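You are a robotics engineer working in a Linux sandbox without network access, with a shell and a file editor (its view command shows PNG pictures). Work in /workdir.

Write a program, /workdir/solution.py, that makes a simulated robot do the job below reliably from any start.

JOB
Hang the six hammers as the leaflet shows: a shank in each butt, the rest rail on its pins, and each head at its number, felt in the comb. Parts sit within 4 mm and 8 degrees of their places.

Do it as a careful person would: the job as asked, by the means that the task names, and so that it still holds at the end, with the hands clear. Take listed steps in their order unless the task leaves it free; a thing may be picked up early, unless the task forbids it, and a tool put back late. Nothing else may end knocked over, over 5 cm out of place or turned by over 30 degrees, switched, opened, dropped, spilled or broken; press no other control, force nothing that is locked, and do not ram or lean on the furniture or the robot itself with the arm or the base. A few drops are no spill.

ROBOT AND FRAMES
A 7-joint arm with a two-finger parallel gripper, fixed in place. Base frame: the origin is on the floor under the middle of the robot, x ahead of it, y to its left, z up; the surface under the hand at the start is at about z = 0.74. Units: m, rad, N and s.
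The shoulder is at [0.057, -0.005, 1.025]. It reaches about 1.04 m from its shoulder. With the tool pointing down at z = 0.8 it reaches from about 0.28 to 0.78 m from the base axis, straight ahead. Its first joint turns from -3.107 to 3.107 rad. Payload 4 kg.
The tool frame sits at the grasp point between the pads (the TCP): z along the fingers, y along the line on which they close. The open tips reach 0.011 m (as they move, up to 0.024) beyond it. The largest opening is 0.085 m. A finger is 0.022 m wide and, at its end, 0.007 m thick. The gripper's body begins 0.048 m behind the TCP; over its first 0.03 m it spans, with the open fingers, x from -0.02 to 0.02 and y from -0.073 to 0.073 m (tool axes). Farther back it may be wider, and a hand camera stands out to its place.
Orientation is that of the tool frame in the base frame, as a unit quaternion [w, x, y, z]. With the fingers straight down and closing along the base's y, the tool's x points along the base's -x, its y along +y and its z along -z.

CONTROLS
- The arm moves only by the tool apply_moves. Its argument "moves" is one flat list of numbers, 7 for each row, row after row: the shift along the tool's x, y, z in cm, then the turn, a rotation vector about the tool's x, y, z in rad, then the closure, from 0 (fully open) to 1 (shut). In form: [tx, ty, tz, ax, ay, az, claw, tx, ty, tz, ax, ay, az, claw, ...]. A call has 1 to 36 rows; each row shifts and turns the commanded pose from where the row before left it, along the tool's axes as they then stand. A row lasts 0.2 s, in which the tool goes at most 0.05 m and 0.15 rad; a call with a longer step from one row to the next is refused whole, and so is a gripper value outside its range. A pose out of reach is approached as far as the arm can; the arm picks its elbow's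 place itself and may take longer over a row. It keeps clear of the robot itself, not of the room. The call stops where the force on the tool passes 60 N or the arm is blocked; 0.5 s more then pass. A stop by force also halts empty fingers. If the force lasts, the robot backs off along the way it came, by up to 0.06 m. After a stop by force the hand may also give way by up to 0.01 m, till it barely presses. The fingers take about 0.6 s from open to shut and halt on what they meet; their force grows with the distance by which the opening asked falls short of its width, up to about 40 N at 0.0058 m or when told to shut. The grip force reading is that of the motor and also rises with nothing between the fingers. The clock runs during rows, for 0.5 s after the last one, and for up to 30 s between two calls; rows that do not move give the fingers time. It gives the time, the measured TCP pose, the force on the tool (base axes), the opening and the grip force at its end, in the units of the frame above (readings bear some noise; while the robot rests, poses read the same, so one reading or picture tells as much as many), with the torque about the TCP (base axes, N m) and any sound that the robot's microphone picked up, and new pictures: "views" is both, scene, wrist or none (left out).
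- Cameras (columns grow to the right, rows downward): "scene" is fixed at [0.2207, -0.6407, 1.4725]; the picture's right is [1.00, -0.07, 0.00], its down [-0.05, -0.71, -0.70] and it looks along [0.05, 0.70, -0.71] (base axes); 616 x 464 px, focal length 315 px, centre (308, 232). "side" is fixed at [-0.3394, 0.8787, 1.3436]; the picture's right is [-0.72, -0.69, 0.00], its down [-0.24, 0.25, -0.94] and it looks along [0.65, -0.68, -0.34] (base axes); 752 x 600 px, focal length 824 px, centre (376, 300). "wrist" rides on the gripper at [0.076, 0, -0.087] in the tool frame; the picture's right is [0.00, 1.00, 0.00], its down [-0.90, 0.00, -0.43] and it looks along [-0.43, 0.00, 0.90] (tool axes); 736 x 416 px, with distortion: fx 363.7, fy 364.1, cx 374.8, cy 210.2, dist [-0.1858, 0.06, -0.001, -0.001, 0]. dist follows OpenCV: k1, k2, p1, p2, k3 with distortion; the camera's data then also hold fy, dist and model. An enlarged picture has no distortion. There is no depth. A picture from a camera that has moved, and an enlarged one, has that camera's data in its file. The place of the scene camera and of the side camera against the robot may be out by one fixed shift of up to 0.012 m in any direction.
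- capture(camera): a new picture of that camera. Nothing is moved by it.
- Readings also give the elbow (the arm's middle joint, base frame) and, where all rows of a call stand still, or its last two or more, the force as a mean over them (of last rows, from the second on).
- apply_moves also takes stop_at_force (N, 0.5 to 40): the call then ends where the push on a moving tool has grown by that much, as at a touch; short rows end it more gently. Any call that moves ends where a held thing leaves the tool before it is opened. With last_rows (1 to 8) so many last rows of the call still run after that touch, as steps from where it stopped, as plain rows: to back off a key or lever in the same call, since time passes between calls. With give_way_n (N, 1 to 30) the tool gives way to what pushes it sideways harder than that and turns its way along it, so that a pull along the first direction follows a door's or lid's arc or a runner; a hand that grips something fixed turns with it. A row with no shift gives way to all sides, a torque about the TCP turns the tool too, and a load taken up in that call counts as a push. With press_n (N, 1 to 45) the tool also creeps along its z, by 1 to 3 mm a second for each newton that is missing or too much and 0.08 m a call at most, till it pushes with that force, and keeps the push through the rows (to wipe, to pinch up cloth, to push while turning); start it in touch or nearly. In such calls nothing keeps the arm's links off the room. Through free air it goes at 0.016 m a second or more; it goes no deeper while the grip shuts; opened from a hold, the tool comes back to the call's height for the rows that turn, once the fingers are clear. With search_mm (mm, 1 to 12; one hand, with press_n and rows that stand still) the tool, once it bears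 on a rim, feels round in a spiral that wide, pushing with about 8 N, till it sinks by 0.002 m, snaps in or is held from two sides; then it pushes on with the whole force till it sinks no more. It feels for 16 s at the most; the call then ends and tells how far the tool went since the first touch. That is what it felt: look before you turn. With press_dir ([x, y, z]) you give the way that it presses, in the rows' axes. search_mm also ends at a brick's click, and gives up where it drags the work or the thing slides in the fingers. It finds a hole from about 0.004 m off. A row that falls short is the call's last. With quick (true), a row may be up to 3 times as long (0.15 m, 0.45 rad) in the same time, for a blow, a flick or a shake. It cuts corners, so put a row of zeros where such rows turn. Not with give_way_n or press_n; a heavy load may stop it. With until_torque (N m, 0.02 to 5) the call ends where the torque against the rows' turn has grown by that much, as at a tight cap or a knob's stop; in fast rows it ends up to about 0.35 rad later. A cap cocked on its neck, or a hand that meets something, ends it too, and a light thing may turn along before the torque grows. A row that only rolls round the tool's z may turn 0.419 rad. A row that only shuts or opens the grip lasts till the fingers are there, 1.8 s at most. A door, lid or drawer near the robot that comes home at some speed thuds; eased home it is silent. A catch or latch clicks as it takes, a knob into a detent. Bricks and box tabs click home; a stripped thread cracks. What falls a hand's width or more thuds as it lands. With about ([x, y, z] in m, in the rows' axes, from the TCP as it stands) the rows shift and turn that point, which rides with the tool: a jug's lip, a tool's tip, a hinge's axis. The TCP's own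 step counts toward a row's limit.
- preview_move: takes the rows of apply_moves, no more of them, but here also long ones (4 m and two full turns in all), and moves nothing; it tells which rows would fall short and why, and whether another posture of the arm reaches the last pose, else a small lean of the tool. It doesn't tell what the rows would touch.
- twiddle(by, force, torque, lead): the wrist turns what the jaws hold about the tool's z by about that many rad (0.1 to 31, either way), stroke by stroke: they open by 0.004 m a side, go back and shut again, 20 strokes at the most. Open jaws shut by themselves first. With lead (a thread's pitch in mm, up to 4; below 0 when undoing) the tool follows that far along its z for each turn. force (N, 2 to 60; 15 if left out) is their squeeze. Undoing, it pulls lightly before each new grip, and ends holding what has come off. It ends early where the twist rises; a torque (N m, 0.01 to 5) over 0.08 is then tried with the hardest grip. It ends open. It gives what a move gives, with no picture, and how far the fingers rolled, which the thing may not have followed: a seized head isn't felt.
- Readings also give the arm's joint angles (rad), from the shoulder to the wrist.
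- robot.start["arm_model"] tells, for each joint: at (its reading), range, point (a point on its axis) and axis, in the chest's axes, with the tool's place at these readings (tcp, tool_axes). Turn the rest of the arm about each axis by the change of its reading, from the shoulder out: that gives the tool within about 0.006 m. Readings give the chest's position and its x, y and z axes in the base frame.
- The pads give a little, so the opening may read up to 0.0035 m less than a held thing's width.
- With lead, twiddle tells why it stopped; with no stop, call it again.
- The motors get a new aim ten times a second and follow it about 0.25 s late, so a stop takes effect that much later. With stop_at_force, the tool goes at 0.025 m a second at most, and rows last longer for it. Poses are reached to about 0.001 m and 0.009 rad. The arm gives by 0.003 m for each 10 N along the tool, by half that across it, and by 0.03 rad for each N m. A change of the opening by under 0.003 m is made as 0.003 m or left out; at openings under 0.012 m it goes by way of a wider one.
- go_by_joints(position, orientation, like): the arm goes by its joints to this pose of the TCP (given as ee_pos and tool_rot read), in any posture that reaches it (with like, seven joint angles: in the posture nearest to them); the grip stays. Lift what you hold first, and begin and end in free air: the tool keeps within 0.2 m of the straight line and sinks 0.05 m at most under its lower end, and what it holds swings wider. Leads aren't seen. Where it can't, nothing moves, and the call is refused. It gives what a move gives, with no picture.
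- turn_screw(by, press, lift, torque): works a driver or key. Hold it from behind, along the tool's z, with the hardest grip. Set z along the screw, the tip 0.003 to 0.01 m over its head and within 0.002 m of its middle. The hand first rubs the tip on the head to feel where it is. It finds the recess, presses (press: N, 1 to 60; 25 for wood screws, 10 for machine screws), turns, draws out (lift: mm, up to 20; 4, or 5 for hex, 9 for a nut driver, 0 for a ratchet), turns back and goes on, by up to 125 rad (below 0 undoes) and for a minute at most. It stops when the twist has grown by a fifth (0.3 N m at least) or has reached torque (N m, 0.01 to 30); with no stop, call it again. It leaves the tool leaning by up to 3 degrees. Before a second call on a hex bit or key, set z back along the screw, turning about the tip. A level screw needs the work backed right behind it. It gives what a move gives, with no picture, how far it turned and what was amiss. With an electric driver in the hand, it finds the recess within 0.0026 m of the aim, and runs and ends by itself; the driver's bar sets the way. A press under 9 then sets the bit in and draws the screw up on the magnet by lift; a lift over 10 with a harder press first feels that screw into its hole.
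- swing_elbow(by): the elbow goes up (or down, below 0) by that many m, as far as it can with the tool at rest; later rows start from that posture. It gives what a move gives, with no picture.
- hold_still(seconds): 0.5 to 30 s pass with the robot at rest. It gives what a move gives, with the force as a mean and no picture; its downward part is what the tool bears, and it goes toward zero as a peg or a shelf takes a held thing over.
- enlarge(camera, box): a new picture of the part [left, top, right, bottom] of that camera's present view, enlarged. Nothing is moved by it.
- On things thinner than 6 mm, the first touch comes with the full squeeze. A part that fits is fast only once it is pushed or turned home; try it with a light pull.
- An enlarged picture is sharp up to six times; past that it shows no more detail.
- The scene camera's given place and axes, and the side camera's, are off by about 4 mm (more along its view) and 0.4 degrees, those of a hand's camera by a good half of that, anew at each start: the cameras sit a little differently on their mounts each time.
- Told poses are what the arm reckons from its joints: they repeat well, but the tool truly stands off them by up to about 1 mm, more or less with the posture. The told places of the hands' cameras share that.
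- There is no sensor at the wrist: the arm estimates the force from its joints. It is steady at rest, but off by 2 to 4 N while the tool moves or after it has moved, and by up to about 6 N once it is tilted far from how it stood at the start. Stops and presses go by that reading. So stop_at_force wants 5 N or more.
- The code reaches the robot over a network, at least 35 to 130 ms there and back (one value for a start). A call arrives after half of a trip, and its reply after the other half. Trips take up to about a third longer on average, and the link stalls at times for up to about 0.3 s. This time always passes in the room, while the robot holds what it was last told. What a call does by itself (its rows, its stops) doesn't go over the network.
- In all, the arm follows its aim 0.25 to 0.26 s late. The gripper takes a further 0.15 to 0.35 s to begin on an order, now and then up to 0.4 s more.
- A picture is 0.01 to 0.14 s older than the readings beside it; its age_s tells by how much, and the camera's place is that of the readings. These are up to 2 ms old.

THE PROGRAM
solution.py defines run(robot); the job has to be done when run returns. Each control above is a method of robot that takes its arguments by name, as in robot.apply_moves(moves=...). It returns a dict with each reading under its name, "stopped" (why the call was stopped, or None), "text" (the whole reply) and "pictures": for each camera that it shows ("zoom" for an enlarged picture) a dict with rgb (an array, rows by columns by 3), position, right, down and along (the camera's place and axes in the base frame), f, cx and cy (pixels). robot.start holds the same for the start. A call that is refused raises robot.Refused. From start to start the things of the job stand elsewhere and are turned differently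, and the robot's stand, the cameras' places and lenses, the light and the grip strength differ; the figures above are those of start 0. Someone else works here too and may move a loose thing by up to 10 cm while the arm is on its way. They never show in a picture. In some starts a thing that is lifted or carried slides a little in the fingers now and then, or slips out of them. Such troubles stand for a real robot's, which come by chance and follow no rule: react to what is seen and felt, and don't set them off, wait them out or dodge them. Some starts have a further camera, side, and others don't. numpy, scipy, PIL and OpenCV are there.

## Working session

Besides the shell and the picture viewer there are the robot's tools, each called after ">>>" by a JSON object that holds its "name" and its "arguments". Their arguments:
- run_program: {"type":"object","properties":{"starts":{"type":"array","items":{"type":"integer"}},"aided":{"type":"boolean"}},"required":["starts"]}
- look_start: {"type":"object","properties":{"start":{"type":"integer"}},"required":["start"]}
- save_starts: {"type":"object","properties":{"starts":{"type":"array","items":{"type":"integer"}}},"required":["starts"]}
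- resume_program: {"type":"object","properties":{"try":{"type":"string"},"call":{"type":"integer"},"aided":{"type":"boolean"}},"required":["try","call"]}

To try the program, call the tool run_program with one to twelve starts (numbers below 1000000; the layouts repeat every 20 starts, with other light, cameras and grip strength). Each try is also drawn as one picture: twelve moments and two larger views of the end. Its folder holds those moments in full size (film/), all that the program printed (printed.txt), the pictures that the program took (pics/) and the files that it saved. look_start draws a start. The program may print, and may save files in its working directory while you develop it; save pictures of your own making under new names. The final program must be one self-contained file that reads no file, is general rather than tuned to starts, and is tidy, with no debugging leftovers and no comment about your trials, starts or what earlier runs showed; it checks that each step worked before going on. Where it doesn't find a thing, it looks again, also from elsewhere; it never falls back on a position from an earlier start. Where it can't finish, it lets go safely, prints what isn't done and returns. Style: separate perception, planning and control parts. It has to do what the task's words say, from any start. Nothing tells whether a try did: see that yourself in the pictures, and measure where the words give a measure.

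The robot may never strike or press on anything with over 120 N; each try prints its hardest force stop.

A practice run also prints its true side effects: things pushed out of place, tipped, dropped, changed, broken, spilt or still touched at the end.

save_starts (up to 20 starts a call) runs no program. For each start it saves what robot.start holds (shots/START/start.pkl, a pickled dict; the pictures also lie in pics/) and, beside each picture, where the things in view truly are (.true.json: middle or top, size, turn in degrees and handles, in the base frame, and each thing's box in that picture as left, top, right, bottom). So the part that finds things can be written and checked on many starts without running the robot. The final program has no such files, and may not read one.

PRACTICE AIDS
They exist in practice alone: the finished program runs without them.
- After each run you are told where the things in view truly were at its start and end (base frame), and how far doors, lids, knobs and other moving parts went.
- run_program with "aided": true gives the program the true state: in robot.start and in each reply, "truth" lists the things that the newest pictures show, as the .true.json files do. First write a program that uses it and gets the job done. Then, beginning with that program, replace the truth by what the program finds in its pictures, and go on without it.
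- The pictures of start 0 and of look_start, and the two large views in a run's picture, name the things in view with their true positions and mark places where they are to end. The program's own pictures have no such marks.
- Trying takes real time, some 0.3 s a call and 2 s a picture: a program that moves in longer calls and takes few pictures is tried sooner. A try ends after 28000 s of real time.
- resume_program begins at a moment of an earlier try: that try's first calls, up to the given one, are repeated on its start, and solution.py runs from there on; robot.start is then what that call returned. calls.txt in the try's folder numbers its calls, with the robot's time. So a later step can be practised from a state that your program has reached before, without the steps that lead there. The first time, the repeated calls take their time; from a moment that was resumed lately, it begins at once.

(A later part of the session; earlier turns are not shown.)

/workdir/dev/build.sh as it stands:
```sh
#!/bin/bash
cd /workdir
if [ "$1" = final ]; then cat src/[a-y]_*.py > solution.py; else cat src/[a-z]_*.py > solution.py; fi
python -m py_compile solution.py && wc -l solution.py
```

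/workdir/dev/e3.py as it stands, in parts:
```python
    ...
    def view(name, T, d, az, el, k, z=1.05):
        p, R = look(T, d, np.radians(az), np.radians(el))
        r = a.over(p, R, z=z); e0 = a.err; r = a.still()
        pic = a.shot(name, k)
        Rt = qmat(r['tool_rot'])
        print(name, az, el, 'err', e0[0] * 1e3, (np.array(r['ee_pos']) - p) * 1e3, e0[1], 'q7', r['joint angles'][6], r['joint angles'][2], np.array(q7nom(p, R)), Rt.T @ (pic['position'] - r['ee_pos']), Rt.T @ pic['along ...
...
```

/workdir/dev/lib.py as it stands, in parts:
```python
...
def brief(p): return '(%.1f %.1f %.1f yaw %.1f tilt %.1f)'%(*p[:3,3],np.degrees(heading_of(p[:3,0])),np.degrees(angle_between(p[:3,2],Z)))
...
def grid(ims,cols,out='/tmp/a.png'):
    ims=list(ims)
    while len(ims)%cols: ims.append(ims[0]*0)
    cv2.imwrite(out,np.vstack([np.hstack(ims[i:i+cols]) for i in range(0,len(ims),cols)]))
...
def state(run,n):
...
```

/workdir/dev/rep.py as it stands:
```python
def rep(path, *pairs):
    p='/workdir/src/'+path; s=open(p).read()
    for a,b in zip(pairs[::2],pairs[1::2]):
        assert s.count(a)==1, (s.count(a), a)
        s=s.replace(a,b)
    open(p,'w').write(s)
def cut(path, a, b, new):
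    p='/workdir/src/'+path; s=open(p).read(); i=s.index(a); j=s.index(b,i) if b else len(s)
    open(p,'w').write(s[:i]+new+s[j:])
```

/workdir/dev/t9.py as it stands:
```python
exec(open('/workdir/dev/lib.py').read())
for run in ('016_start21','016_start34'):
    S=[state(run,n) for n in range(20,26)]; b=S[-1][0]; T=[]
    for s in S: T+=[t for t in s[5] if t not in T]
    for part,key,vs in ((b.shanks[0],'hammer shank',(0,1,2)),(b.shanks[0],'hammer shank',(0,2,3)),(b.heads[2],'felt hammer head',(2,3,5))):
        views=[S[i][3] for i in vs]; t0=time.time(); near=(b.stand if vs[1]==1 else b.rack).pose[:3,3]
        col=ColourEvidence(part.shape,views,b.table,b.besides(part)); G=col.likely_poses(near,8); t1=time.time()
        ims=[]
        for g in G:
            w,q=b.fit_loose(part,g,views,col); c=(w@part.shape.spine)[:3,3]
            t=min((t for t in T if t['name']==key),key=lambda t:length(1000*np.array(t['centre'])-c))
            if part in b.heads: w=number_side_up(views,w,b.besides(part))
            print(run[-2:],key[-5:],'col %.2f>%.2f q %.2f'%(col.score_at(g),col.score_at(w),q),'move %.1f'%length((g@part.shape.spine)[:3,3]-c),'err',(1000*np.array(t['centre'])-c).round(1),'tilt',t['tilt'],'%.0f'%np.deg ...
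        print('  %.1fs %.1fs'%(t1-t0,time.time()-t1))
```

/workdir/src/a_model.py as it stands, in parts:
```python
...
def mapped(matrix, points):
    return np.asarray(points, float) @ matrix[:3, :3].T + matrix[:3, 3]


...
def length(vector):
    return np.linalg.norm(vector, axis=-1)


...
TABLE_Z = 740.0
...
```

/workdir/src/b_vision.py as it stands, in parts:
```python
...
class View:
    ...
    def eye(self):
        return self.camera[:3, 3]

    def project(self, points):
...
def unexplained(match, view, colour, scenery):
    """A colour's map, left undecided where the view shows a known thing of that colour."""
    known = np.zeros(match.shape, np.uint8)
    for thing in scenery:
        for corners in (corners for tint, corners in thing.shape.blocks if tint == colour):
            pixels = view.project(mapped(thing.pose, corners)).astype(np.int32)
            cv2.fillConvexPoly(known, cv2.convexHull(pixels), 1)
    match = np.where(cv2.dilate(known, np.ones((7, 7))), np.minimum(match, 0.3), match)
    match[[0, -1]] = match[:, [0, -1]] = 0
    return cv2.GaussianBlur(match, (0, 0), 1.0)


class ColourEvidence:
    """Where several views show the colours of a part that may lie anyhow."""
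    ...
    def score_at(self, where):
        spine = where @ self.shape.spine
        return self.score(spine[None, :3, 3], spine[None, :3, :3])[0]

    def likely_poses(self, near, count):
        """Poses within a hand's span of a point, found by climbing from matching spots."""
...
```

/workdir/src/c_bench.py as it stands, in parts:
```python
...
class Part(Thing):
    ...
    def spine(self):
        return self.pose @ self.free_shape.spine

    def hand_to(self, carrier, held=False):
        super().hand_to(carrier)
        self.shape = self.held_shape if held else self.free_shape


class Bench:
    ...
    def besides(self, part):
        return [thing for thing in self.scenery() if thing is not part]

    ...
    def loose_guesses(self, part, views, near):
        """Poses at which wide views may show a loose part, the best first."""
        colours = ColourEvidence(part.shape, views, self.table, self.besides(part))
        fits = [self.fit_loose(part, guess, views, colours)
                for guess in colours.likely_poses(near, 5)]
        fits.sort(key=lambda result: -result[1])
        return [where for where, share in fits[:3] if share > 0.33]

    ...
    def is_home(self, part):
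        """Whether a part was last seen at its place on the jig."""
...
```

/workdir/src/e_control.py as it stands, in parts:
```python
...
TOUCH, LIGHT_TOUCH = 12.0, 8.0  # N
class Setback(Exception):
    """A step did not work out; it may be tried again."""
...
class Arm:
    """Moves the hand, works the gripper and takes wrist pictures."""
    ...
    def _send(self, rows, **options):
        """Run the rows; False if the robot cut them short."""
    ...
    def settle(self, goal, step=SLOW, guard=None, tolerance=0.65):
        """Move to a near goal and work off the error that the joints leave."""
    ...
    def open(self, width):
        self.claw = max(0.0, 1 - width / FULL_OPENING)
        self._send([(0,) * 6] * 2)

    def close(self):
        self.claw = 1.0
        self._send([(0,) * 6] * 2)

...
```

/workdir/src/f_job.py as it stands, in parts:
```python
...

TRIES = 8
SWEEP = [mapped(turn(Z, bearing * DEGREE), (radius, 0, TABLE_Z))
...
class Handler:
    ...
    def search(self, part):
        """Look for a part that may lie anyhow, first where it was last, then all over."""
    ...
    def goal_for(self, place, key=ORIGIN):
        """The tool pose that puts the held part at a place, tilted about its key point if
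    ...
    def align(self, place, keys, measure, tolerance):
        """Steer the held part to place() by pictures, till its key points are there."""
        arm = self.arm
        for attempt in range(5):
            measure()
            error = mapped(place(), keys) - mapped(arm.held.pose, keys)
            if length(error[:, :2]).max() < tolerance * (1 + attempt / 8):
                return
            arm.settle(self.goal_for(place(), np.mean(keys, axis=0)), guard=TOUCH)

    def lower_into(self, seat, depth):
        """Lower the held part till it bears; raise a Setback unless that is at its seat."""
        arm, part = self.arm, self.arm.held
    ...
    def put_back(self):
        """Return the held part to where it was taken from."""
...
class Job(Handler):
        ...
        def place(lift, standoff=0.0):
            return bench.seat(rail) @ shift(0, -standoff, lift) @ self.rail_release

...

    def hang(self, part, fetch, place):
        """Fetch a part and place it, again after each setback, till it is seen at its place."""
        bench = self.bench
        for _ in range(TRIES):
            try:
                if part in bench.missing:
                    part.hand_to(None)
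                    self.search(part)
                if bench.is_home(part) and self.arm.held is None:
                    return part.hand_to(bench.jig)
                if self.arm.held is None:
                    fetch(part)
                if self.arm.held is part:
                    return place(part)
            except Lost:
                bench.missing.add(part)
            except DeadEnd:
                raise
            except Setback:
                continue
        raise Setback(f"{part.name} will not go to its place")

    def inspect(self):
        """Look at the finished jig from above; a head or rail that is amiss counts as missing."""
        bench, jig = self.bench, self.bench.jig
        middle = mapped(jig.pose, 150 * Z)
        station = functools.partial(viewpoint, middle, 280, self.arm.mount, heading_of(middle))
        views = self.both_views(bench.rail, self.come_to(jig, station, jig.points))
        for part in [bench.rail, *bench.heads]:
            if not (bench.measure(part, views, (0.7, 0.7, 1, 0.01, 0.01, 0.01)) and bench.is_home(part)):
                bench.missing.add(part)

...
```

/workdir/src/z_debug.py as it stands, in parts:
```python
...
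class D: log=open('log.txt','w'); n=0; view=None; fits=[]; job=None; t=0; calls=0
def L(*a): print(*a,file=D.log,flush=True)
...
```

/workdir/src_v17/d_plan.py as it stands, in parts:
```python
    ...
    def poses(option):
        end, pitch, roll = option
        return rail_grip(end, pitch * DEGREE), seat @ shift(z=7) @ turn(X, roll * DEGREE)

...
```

View /tmp/a.png

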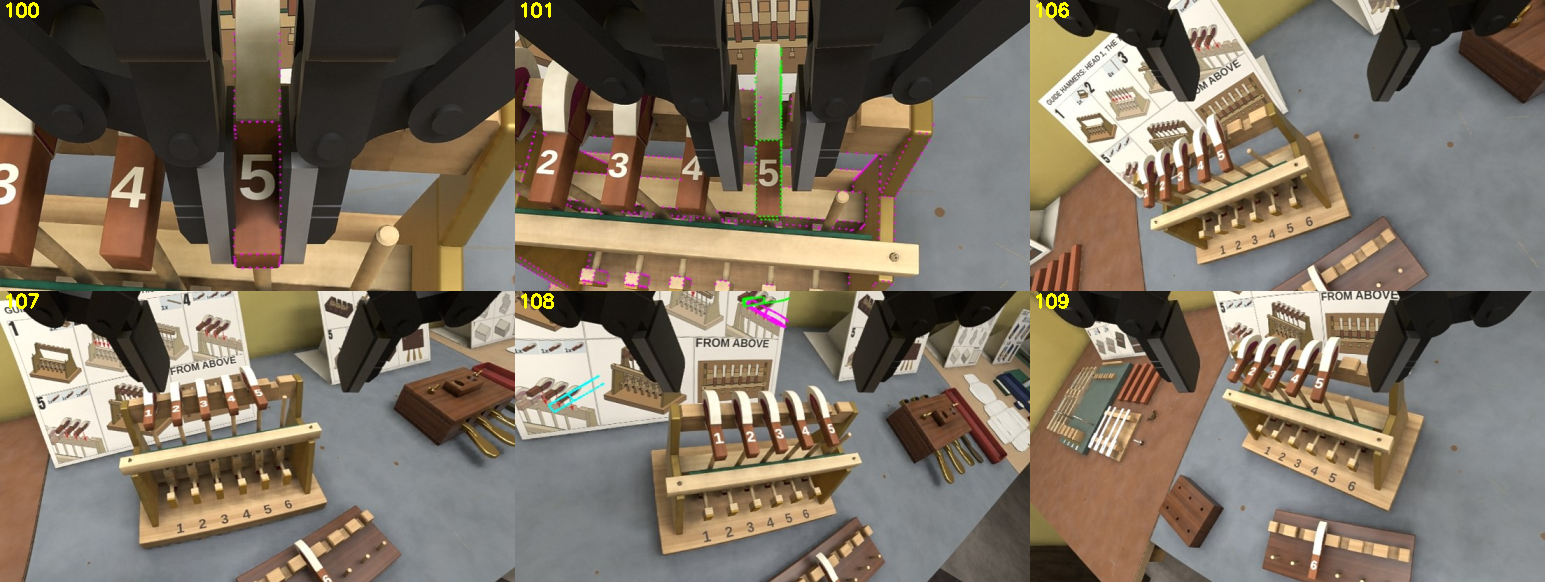

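```bash
cd /workdir; python - <<'E'
exec(open('dev/rep.py').read())
rep('b_vision.py','''            pixels = view.project(mapped(thing.pose, corners)).astype(np.int32)
            cv2.fillConvexPoly(known, cv2.convexHull(pixels), 1)
''','''            pixels = view.project(mapped(thing.pose, corners))
            if np.abs(pixels).max() < 5000:
                cv2.fillConvexPoly(known, cv2.convexHull(pixels.astype(np.int32)), 1)
''')
rep('c_bench.py','''                for guess in colours.likely_poses(near, 5)]''','''                for guess in (part.pose, *colours.likely_poses(near, 5))]''')
cut('f_job.py','    def hang(self, part, fetch, place):','    def inspect(self):','''    def hang(self, part, fetch, place):
        """Fetch a part and place it, again after each setback, till it is seen at its place."""
        arm, bench, chances = self.arm, self.bench, 0  # chances: tries left with the present hold
        for _ in range(TRIES):
            try:
                if arm.held is not None and chances == 0:
                    self.put_back()
                if part in bench.missing:
                    part.hand_to(None)
                    self.search(part)
                if arm.held is None:
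                    if bench.is_home(part):
                        return part.hand_to(bench.jig)
                    chances = 0
                    fetch(part)
                    chances = 3
                if arm.held is not None:
                    chances -= 1
                    return place(part)
            except Lost:
                bench.missing.add(part)
            except DeadEnd:
                raise
            except Setback:
                continue
        raise Setback(f"{part.name} will not go to its place")

''')
rep('f_job.py','TRIES = 8','TRIES = 10','''            arm.settle(self.goal_for(place(), np.mean(keys, axis=0)), guard=TOUCH)
''','''            arm.settle(self.goal_for(place(), np.mean(keys, axis=0)), guard=TOUCH)
        if length((mapped(place(), keys) - mapped(arm.held.pose, keys))[:, :2]).max() > 2:
            raise Setback(f"cannot line up {arm.held.name}")
''')
E
cat >> src/z_debug.py <<'E'

DROPS=[]
def arm_drops(robot):
    rnd=np.random.default_rng(int(robot.start['pictures']['scene']['rgb'].sum())%100000)
    D.drops={('the rail' if k=='rail' else '%s %d'%(k,rnd.integers(1,7))):rnd.uniform(0,1) for k in DROPS}
    print('drops',{k:round(v,2) for k,v in D.drops.items()})
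_fo=Arm.follow
def fo(s,poses,guard=None):
    if s.held is not None and s.held.name in D.drops and guard is None and len(poses)>4:
        k=int(D.drops.pop(s.held.name)*len(poses))
        _fo(s,poses[:k],None); L('DROP',s.held.name,s.held.spine[:3,3]); s.open(s.opening+10); s._send([(0,)*6]*4); s.close()
    return _fo(s,poses,guard)
Arm.follow=fo
_run2=run
def run(robot): arm_drops(robot); _run2(robot)
E
cat > dev/t12.py <<'E'
exec(open('/workdir/dev/lib.py').read())
run=sys.argv[1]; ns=[int(a) for a in sys.argv[3:]]
S=[state(run,n) for n in ns]; b=S[-1][0]; views=[s[3] for s in S]
part=[t for t in b.everything if t.name==sys.argv[2]][0]
c=ColourEvidence(part.shape,views,b.table,b.besides(part))
ims=[]
for col in c.maps:
    ims+=[cv2.cvtColor((m*255).clip(0,255).astype(np.uint8),cv2.COLOR_GRAY2BGR)[::-1,::-1] for m in c.maps[col]]
grid([cv2.resize(i,None,fx=.6,fy=.6) for i in ims],3)
t=time.time()
for g in c.likely_poses(part.spine[:3,3],5): print(brief(g@part.shape.spine),'%.2f'%c.score_at(g))
print(time.time()-t, brief(part.spine))
E
python dev/t12.py 018_start56 'head 5' 106 107 108
```

```text
(879.9 -115.5 905.8 yaw -113.2 tilt 120.4) 1.00
(891.5 -115.2 923.6 yaw -103.6 tilt 110.6) 0.95
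(893.2 -124.7 914.4 yaw -62.0 tilt 115.8) 0.94
(851.7 193.6 809.9 yaw -55.2 tilt 14.1) 0.93
(806.8 173.7 848.4 yaw -98.5 tilt 43.4) 0.91
0.720421314239502 (660.6 -77.2 923.1 yaw -4.9 tilt 8.3)
```

View /tmp/a.png

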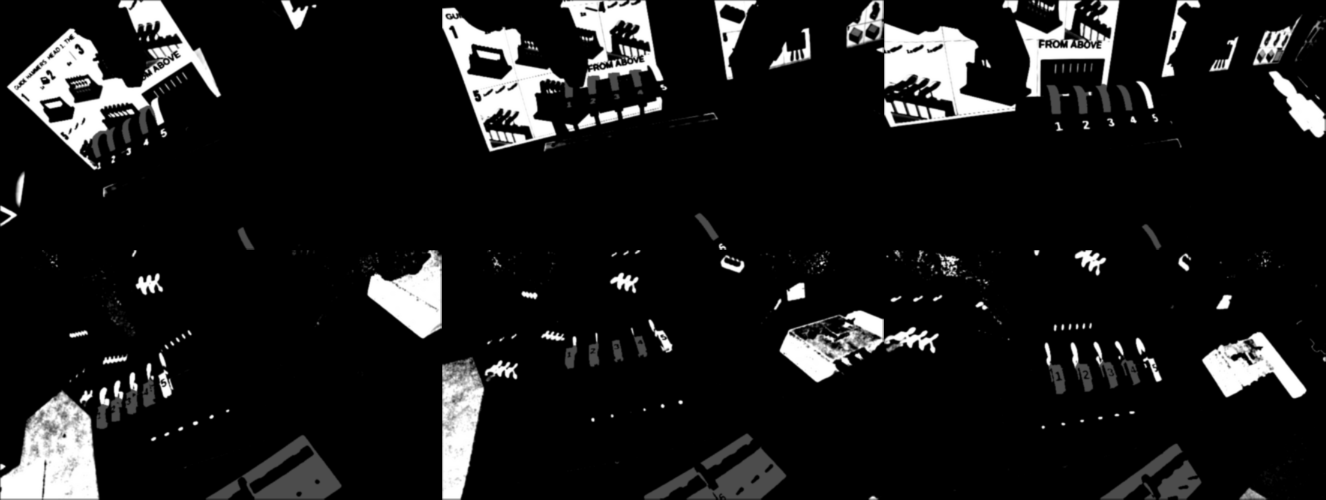

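```bash
cd /workdir; python - <<'E'
exec(open('dev/rep.py').read())
rep('b_vision.py','''    """A colour's map, left undecided where the view shows a known thing of that colour."""''','''    """A colour's map, left undecided on known things and on patches larger than any part."""''',
'''    match[[0, -1]] = match[:, [0, -1]] = 0
''','''    merged = cv2.morphologyEx((match > 0.5).astype(np.uint8), cv2.MORPH_CLOSE, np.ones((4, 4)))
    _, labels, figures, _ = cv2.connectedComponentsWithStats(merged)
    areas = figures[:, cv2.CC_STAT_AREA] * ((view.eye[2] - TABLE_Z) / view.focal[0]) ** 2
    match = np.where(areas[labels] > 90 ** 2, np.minimum(match, 0.3), match)
    match[[0, -1]] = match[:, [0, -1]] = 0
''')
E
python dev/t12.py 018_start56 'head 5' 106 107 108; python dev/t9.py 2>&1 | tail -30
```

```text
(661.1 -79.3 925.3 yaw -12.4 tilt 36.7) 0.66
(903.9 -99.2 900.1 yaw 163.8 tilt 77.0) 0.62
(872.8 -349.1 921.2 yaw 131.7 tilt 123.5) 0.59
(859.5 103.1 836.2 yaw -171.8 tilt 138.4) 0.59
(875.7 100.4 816.6 yaw -14.7 tilt 71.7) 0.58
0.6630098819732666 (660.6 -77.2 923.1 yaw -4.9 tilt 8.3)
21  head col 0.71>0.59 q 0.46 move 10.9 err [  2.5  -2.5 -14. ] tilt 90 136
21  head col 0.69>0.44 q 0.28 move 4.1 err [ -1.2 -24.7  -5.4] tilt 128 101
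  0.6s 4.3s
34 shank col 0.98>0.97 q 0.77 move 0.6 err [-1.1  1.3 -0.3] tilt 112 112
34 shank col 0.88>0.86 q 0.36 move 4.5 err [ 141.1 -148.8   61.1] tilt 0 90
34 shank col 0.87>0.85 q 0.46 move 1.5 err [ -0.5   1.7 -13.6] tilt 0 0
34 shank col 0.77>0.78 q 0.57 move 1.1 err [-18.7   9.4   7.6] tilt 112 112
34 shank col 0.74>0.72 q 0.19 move 1.0 err [  98.  -115.9   24.3] tilt 0 42
34 shank col 0.73>0.58 q 0.21 move 2.6 err [ 123.4 -138.5   46.1] tilt 0 114
34 shank col 0.72>0.70 q 0.36 move 2.0 err [  3.4   7.7 -20.9] tilt 112 144
34 shank col 0.71>0.66 q 0.16 move 1.7 err [ 32.5 -10.1 -23.4] tilt 112 157
  0.6s 0.3s
34 shank col 0.96>0.95 q 0.79 move 1.9 err [-0.6  1.7 -0.9] tilt 112 68
34 shank col 0.91>0.90 q 0.74 move 1.4 err [-0.3  2.3 -1.5] tilt 90 91
34 shank col 0.85>0.80 q 0.75 move 10.6 err [-0.4  1.7 -0.6] tilt 0 180
34 shank col 0.75>0.69 q 0.27 move 3.4 err [ 111.6  106.  -164.9] tilt 90 45
34 shank col 0.73>0.72 q 0.49 move 4.9 err [  60.7  101.9 -120.6] tilt 90 124
34 shank col 0.73>0.64 q 0.53 move 4.1 err [ -97.6   39.2 -220.6] tilt 90 48
34 shank col 0.73>0.72 q 0.37 move 0.8 err [-120.7   86.5 -193. ] tilt 90 53
34 shank col 0.73>0.73 q 0.37 move 3.1 err [  57.1   74.9 -134.5] tilt 90 123
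  0.6s 0.2s
34  head col 0.93>0.85 q 0.66 move 6.5 err [-0.7  2.4 -1.8] tilt 172 168
34  head col 0.78>0.76 q 0.53 move 4.0 err [-0.2  3.7 -5.7] tilt 102 98
34  head col 0.76>0.63 q 0.34 move 4.1 err [ 15.7   0.7 -33.6] tilt 102 56
34  head col 0.75>0.69 q 0.53 move 4.1 err [-1.3  0.5  1.6] tilt 102 93
34  head col 0.74>0.69 q 0.48 move 3.6 err [ 15.7  24.2 -18.7] tilt 102 21
34  head col 0.74>0.70 q 0.38 move 7.6 err [  4.2  -2.4 -12.2] tilt 102 44
34  head col 0.73>0.82 q 0.53 move 19.6 err [ 1.   1.9 -1.7] tilt 172 166
34  head col 0.72>0.69 q 0.25 move 8.6 err [  6.8 -13.9  -9.4] tilt 102 33
  0.6s 4.6s
```

```bash
cd /workdir; sed -i "s/^DROPS=.*/DROPS=['shank','rail','head']/" src/z_debug.py; dev/build.sh
```

```text
2025 solution.py
```

>>> {"name": "run_program", "arguments": {"starts": [100,101,102,103], "aided": true}}

```text
start 100: the program ran to its end; ended at 108 s after 69 calls; force stops 0; side effects: none; picture: runs/021_start100/film.png
truly, at the start (base frame, m): hammer jig middle [0.609, 0.059, 0.828], turned -76.0 degrees; hammer shank middle [0.346, 0.266, 0.802], turned -85.0 degrees; felt hammer head middle [0.413, 0.067, 0.779], turned -93.0 degrees; hammer shank middle [0.394, 0.27, 0.802], turned -85.0 degrees; felt hammer head middle [0.407, -0.061, 0.779], turned -93.0 degrees; hammer shank middle [0.35, 0.226, 0.802], turned -85.0 degrees; felt hammer head middle [0.41, 0.003, 0.779], turned -93.0 degrees; hammer shank middle [0.398, 0.23, 0.802], turned -85.0 degrees; felt hammer head middle [0.415, 0.099, 0.779], turned -93.0 degrees; hammer shank middle [0.354, 0.186, 0.802], turned -85.0 degrees; felt hammer head middle [0.408, -0.029, 0.779], turned -93.0 degrees; hammer shank middle [0.402, 0.191, 0.802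], turned -85.0 degrees; felt hammer head middle [0.412, 0.035, 0.779], turned -93.0 degrees; hammer rest rail middle [0.609, -0.236, 0.748], turned 176.0 degrees; brass wing nut middle [0.595, -0.443, 0.822], turned -90.0 degrees; left pedal middle [0.547, -0.469, 0.779], turned -90.0 degrees
truly, at the end (base frame, m): hammer jig middle [0.609, 0.059, 0.828], turned -76.0 degrees; hammer shank middle [0.346, 0.265, 0.802], turned -84.0 degrees; felt hammer head middle [0.413, 0.067, 0.779], turned -93.0 degrees; hammer shank middle [0.394, 0.27, 0.802], turned -84.0 degrees; felt hammer head middle [0.407, -0.061, 0.779], turned -93.0 degrees; hammer shank middle [0.377, 0.159, 0.771], turned 35.0 degrees; felt hammer head middle [0.41, 0.003, 0.779], turned -93.0 degrees; hammer shank middle [0.398, 0.23, 0.802], turned -84.0 degrees; felt hammer head middle [0.415, 0.099, 0.779], turned -93.0 degrees; hammer shank middle [0.585, 0.136, 0.866], turned -102.0 degrees; felt hammer head middle [0.408, -0.029, 0.779], turned -93.0 degrees; hammer shank middle [0.402, 0.191, 0.802], turned -84.0 degrees; felt hammer head middle [0.412, 0.035, 0.779], turned -93.0 degrees; hammer rest rail middle [0.609, -0.236, 0.748], turned 176.0 degrees; shank stand middle [0.374, 0.228, 0.755], turned -84.0 degrees; head rack middle [0.407, 0.019, 0.761], turned -93.0 degrees
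drops {'shank 2': 0.47, 'the rail': 0.07, 'head 4': 0.34}
t=60 pic 14 call 46 setback: shank 2 slipped out of the fingers
t=106 pic 24 call 68 setback: cannot get at shank 2 or its butt
Stopped: cannot get at shank 2 or its butt. Not hung: shank 2, shank 3, shank 4, shank 5, shank 6, the rail, head 1, head 2, head 3, head 4, head 5, head 6.
end t=108 pics 24 calls 69

start 101: the program ran to its end; ended at 775 s after 287 calls; force stops 0; side effects: none; picture: runs/021_start101/film.png
truly, at the start (base frame, m): hammer jig middle [0.72, 0.107, 0.828], turned -77.0 degrees; hammer shank middle [0.503, 0.344, 0.802], turned -92.0 degrees; felt hammer head middle [0.524, 0.096, 0.779], turned -111.0 degrees; hammer shank middle [0.551, 0.342, 0.802], turned -92.0 degrees; felt hammer head middle [0.477, -0.024, 0.779], turned -111.0 degrees; hammer shank middle [0.502, 0.304, 0.802], turned -92.0 degrees; felt hammer head middle [0.501, 0.036, 0.779], turned -111.0 degrees; hammer shank middle [0.55, 0.302, 0.802], turned -92.0 degrees; felt hammer head middle [0.535, 0.126, 0.779], turned -111.0 degrees; hammer shank middle [0.501, 0.264, 0.802], turned -92.0 degrees; felt hammer head middle [0.489, 0.006, 0.779], turned -111.0 degrees; hammer shank middle [0.549, 0.262, 0.802], turned -92.0 degrees; felt hammer head middle [0.512, 0.066, 0.779], turned -111.0 degrees; hammer rest rail middle [0.603, -0.134, 0.748], turned 19.0 degrees; shank stand middle [0.526, 0.303, 0.755], turned -92.0 degrees
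truly, at the end (base frame, m): hammer jig middle [0.72, 0.107, 0.828], turned -77.0 degrees; hammer shank middle [0.503, 0.344, 0.802], turned -92.0 degrees; felt hammer head middle [0.524, 0.096, 0.779], turned -111.0 degrees; hammer shank middle [0.551, 0.342, 0.802], turned -92.0 degrees; felt hammer head middle [0.477, -0.024, 0.779], turned -111.0 degrees; hammer shank middle [0.502, 0.304, 0.802], turned -92.0 degrees; felt hammer head middle [0.501, 0.036, 0.779], turned -111.0 degrees; hammer shank middle [0.55, 0.302, 0.802], turned -92.0 degrees; felt hammer head middle [0.535, 0.126, 0.779], turned -111.0 degrees; hammer shank middle [0.5, 0.264, 0.802], turned -83.0 degrees; felt hammer head middle [0.489, 0.006, 0.779], turned -111.0 degrees; hammer shank middle [0.548, 0.262, 0.802], turned -92.0 degrees; felt hammer head middle [0.512, 0.066, 0.779], turned -111.0 degrees; hammer rest rail middle [0.603, -0.134, 0.748], turned 19.0 degrees; new pedal middle [0.647, -0.551, 0.779], turned -90.0 degrees; middle pedal middle [0.647, -0.485, 0.779], turned -90.0 degrees
drops {'shank 1': 0.21, 'the rail': 0.28, 'head 6': 0.88}
t=30 pic 8 call 23 setback: shank 1 slipped out of the fingers
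t=763 pic 105 call 285 setback: cannot find shank 1
Stopped: cannot find shank 1. Not hung: shank 1, shank 2, shank 3, shank 4, shank 5, shank 6, the rail, head 1, head 2, head 3, head 4, head 5, head 6.
end t=775 pics 105 calls 287

start 102: the program ran to its end; ended at 1170 s after 465 calls; force stops 0; side effects: none; picture: runs/021_start102/film.png
truly, at the start (base frame, m): hammer jig middle [0.685, 0.03, 0.828], turned -79.0 degrees; hammer shank middle [0.469, 0.186, 0.802], turned -96.0 degrees; felt hammer head middle [0.447, -0.012, 0.779], turned -71.0 degrees; hammer shank middle [0.517, 0.181, 0.802], turned -96.0 degrees; felt hammer head middle [0.489, -0.133, 0.779], turned -71.0 degrees; hammer shank middle [0.465, 0.147, 0.802], turned -96.0 degrees; felt hammer head middle [0.468, -0.073, 0.779], turned -71.0 degrees; hammer shank middle [0.513, 0.141, 0.802], turned -96.0 degrees; felt hammer head middle [0.436, 0.018, 0.779], turned -71.0 degrees; hammer shank middle [0.461, 0.107, 0.802], turned -96.0 degrees; felt hammer head middle [0.478, -0.103, 0.779], turned -71.0 degrees; hammer shank middle [0.508, 0.102, 0.802], turned -96.0 degrees; felt hammer head middle [0.457, -0.043, 0.779], turned -71.0 degrees; hammer rest rail middle [0.608, -0.35, 0.748], turned -167.0 degrees; head rack middle [0.459, -0.059, 0.761], turned -71.0 degrees; brass wing nut middle [0.645, -0.543, 0.822], turned -90.0 degrees
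truly, at the end (base frame, m): hammer jig middle [0.685, 0.03, 0.828], turned -79.0 degrees; hammer shank middle [0.677, 0.045, 0.866], turned -118.0 degrees; felt hammer head middle [0.447, -0.012, 0.779], turned -71.0 degrees; hammer shank middle [0.517, 0.181, 0.802], turned -96.0 degrees; felt hammer head middle [0.489, -0.133, 0.779], turned -71.0 degrees; hammer shank middle [0.671, 0.076, 0.866], turned -110.0 degrees; felt hammer head middle [0.468, -0.073, 0.779], turned -71.0 degrees; hammer shank middle [0.611, 0.066, 0.787], turned 169.0 degrees; felt hammer head middle [0.436, 0.018, 0.779], turned -71.0 degrees; hammer shank middle [0.665, 0.107, 0.866], turned -99.0 degrees; felt hammer head middle [0.478, -0.103, 0.779], turned -71.0 degrees; hammer shank middle [0.683, 0.013, 0.866], turned -109.0 degrees; felt hammer head middle [0.457, -0.043, 0.779], turned -71.0 degrees; hammer rest rail middle [0.608, -0.35, 0.748], turned -167.0 degrees; left pedal middle [0.597, -0.568, 0.779], turned -90.0 degrees; brass wing nut middle [0.645, -0.543, 0.822], turned -90.0 degrees
drops {'shank 5': 0.74, 'the rail': 0.39, 'head 3': 0.08}
t=162 pic 33 call 123 setback: shank 5 slipped out of the fingers
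t=1168 pic 163 call 464 setback: cannot find shank 5
Stopped: cannot find shank 5. Not hung: shank 5, shank 6, the rail, head 1, head 2, head 3, head 4, head 5, head 6.
end t=1170 pics 163 calls 465

start 103: the program ran to its end; ended at 824 s after 494 calls; force stops 0; side effects: none; picture: runs/021_start103/film.png
truly, at the start (base frame, m): hammer jig middle [0.474, 0.382, 0.828], turned -39.0 degrees; hammer shank middle [0.196, 0.366, 0.802], turned -44.0 degrees; felt hammer head middle [0.314, 0.234, 0.779], turned -46.0 degrees; hammer shank middle [0.229, 0.4, 0.802], turned -44.0 degrees; felt hammer head middle [0.402, 0.141, 0.779], turned -46.0 degrees; hammer shank middle [0.225, 0.338, 0.802], turned -44.0 degrees; felt hammer head middle [0.358, 0.187, 0.779], turned -46.0 degrees; hammer shank middle [0.258, 0.372, 0.802], turned -44.0 degrees; felt hammer head middle [0.291, 0.257, 0.779], turned -46.0 degrees; hammer shank middle [0.253, 0.31, 0.802], turned -44.0 degrees; felt hammer head middle [0.38, 0.164, 0.779], turned -46.0 degrees; hammer shank middle [0.287, 0.345, 0.802], turned -44.0 degrees; felt hammer head middle [0.336, 0.21, 0.779], turned -46.0 degrees; hammer rest rail middle [0.612, 0.127, 0.748], turned 68.0 degrees; shank stand middle [0.241, 0.355, 0.755], turned -44.0 degrees; head rack middle [0.344, 0.196, 0.761], turned -46.0 degrees
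truly, at the end (base frame, m): hammer jig middle [0.474, 0.382, 0.828], turned -39.0 degrees; hammer shank middle [0.459, 0.388, 0.866], turned -69.0 degrees; felt hammer head middle [0.426, 0.45, 0.917], turned -39.0 degrees; hammer shank middle [0.533, 0.328, 0.866], turned -66.0 degrees; felt hammer head middle [0.451, 0.429, 0.917], turned -39.0 degrees; hammer shank middle [0.434, 0.408, 0.866], turned -55.0 degrees; felt hammer head middle [0.476, 0.409, 0.917], turned -39.0 degrees; hammer shank middle [0.508, 0.348, 0.866], turned -68.0 degrees; felt hammer head middle [0.501, 0.389, 0.917], turned -40.0 degrees; hammer shank middle [0.409, 0.429, 0.866], turned -70.0 degrees; felt hammer head middle [0.525, 0.369, 0.917], turned -39.0 degrees; hammer shank middle [0.484, 0.368, 0.866], turned -59.0 degrees; felt hammer head middle [0.55, 0.349, 0.917], turned -39.0 degrees; hammer rest rail middle [0.462, 0.367, 0.866], turned -39.0 degrees; leaflet middle [0.699, 0.512, 0.873], turned -38.0 degrees; head rack middle [0.345, 0.195, 0.761], turned -46.0 degrees
drops {'shank 1': 0.48, 'the rail': 0.79, 'head 2': 0.34}
t=82 pic 13 call 41 setback: shank 1 slipped out of the fingers
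t=386 pic 63 call 236 setback: the rail slipped out of the fingers
t=572 pic 88 call 334 setback: head 2 slipped out of the fingers
end t=824 pics 126 calls 493
```

```bash
cd /workdir; f(){ awk "/^DROP/,/^PIC $2 /" runs/$1/log.txt | grep -v '^  mv' | grep -v '   fit' | cut -c1-130 | grep -v '^PIC' | paste - - | cut -c1-200; }; echo 100; f 021_start100 25; echo 101;  f 021_start101 20; echo 102; f 021_start102 45; python - <<'E'
import cv2,numpy as np
ims=[cv2.imread('/workdir/runs/%s/o%03d.jpg'%a) for a in [('021_start100',23),('021_start100',24),('021_start101',14),('021_start101',15),('021_start102',39),('021_start102',40)]]
cv2.imwrite('/tmp/a.png',np.vstack([np.hstack(ims[i:i+2]) for i in (0,2,4)]))
E
```

```text
100
DROP shank 2 [ 380.1  210.8 1012.1]	!! SETBACK shank 2 slipped out of the fingers
== search shank 2	== find 
   loose shank  q=0.13 [ 5.3  1.6 -1.6] [-0.1 -3.7  0. ] 3	     colour 0.15 at [ 382.5  210.4 1010.4] tilt 4
   loose shank  q=0.70 [ 2.3  2.6 -0.9] [ 1.8 -1.9 -0. ] 3	     colour 0.91 at [375.3 158.8 773.1] tilt 78
   loose shank  q=0.24 [ 2.6 -0.6  0.2] [ 1.1 -1.4 -0. ] 3	     colour 0.60 at [452.7 541.9 807.1] tilt 56
   loose shank  q=0.17 [ 5.6 -2.2 -2.8] [-1.  -4.8  0. ] 3	     colour 0.51 at [518.5  66.4 958.1] tilt 122
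   loose shank  q=0.38 [ 0.7 -1.   2.1] [-0.  -0.1  0. ] 3	     colour 0.52 at [370.8 144.7 781.9] tilt 150
   loose shank  q=0.24 [0.2 1.  0.5] [ 2.9  0.9 -0. ] 3	     colour 0.53 at [381.4 199.5 798.9] tilt 170
   loose shank  q=0.74 [ 0.8  1.3 -0.6] [ 0.9 -0.4 -0. ] 3	     colour 0.99 at [375.1 158.1 773.5] tilt 79
   PINNED True	   TRUE-est [-2.8 -1.6  0.6] tilt 101 est 78.6
== fetch_shank shank 2	!! SETBACK cannot get at shank 2 or its butt
101
DROP shank 1 [500.2 263.4 921.5]	!! SETBACK shank 1 slipped out of the fingers
== search shank 1	== find 
   loose shank  q=0.19 [4.6 6.1 0.7] [ 0.3 -2.4  0. ] 3	     colour 0.13 at [506.6 263.9 922. ] tilt 2
   loose shank  q=0.29 [ 0.7  4.9 -0. ] [-0.1 -0.9 -0. ] 3	     colour 0.78 at [347.1 358.8 769.6] tilt 51
   loose shank  q=0.28 [-8.3  2.  -0.8] [4.3 1.7 0. ] 3	     colour 0.49 at [582.5 615.1 801.1] tilt 124
   loose shank  q=0.32 [ 4.6 -0.2  3.2] [ 0.9 -1.8  0. ] 3	     colour 0.56 at [328.3 395.  742.7] tilt 90
   loose shank  q=0.28 [ 0.3 -6.  -1.2] [ 0.4  0.9 -0. ] 3	     colour 0.41 at [319.2 364.5 777.5] tilt 44
   loose shank  q=0.33 [-3.   2.6  0.9] [ 3.6 -3.3  0. ] 3	     colour 0.68 at [615.9 601.2 807.1] tilt 117
   loose shank  q=0.25 [ 4.1  0.6 -6.5] [-3.3 -1.  -0. ] 3	     colour 0.14 at [505.  262.3 914.8] tilt 3
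   loose shank  q=0.30 [-2.7  1.7  0.2] [-1.3  7.5 -0. ] 3	     colour 0.87 at [854.9 -60.1 792.3] tilt 131
   loose shank  q=0.26 [2.4 0.2 1.3] [-0.5 -6.1 -0. ] 3	     colour 0.92 at [842.1 -53.2 805.9] tilt 131
   loose shank  q=0.28 [-2.  -1.  -2.5] [ 0.7  1.4 -0. ] 3	     colour 0.86 at [891.2  43.8 767.4] tilt 56
   loose shank  q=0.19 [ 1.2 -1.   3.8] [0.2 0.4 0. ] 3	     colour 0.87 at [790.3  86.4 851.8] tilt 124
   loose shank  q=0.28 [ 2.9 -6.4  0.2] [-5.  -1.5  0. ] 3	     colour 0.82 at [872.4  39.4 780.9] tilt 121
102
DROP shank 5 [ 599.6   60.9 1011.5]	!! SETBACK shank 5 slipped out of the fingers
== search shank 5	== find 
   loose shank  q=0.17 [-5.  -4.7 -1.8] [-5.8  6.2  0. ] 3	     colour 0.18 at [ 600.4   60.7 1009.1] tilt 9
   loose shank  q=0.34 [-4.2 -4.1  2.3] [-2.2  1.5 -0. ] 3	     colour 0.94 at [ 878.  -173.   798.6] tilt 54
   loose shank  q=0.38 [-4.4  8.2 -2.1] [7.6 0.1 0. ] 3	     colour 0.87 at [ 864.7 -167.6  810.1] tilt 51
   loose shank  q=0.38 [-5.2 -0.4 -1.8] [1.6 2.1 0. ] 3	     colour 0.82 at [ 849.7 -155.2  821.3] tilt 63
   loose shank  q=0.36 [-6.5 -1.7  2.5] [ 2.4  4.5 -0. ] 3	     colour 0.71 at [ 833.1 -139.2  834.3] tilt 62
   loose shank  q=0.20 [ 1.2  3.9 -0.5] [ 6.5 -1.2  0. ] 3	     colour 0.79 at [800.4 -12.1 947.7] tilt 62
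   loose shank  q=0.18 [-7.8  0.8 -1.4] [0.4 7.  0. ] 3	     colour 0.62 at [ 851.6 -155.3  820.1] tilt 59
   PINNED False	   TRUE-est [-56.5 -61.7 227.8] tilt 0 est 59.1
```

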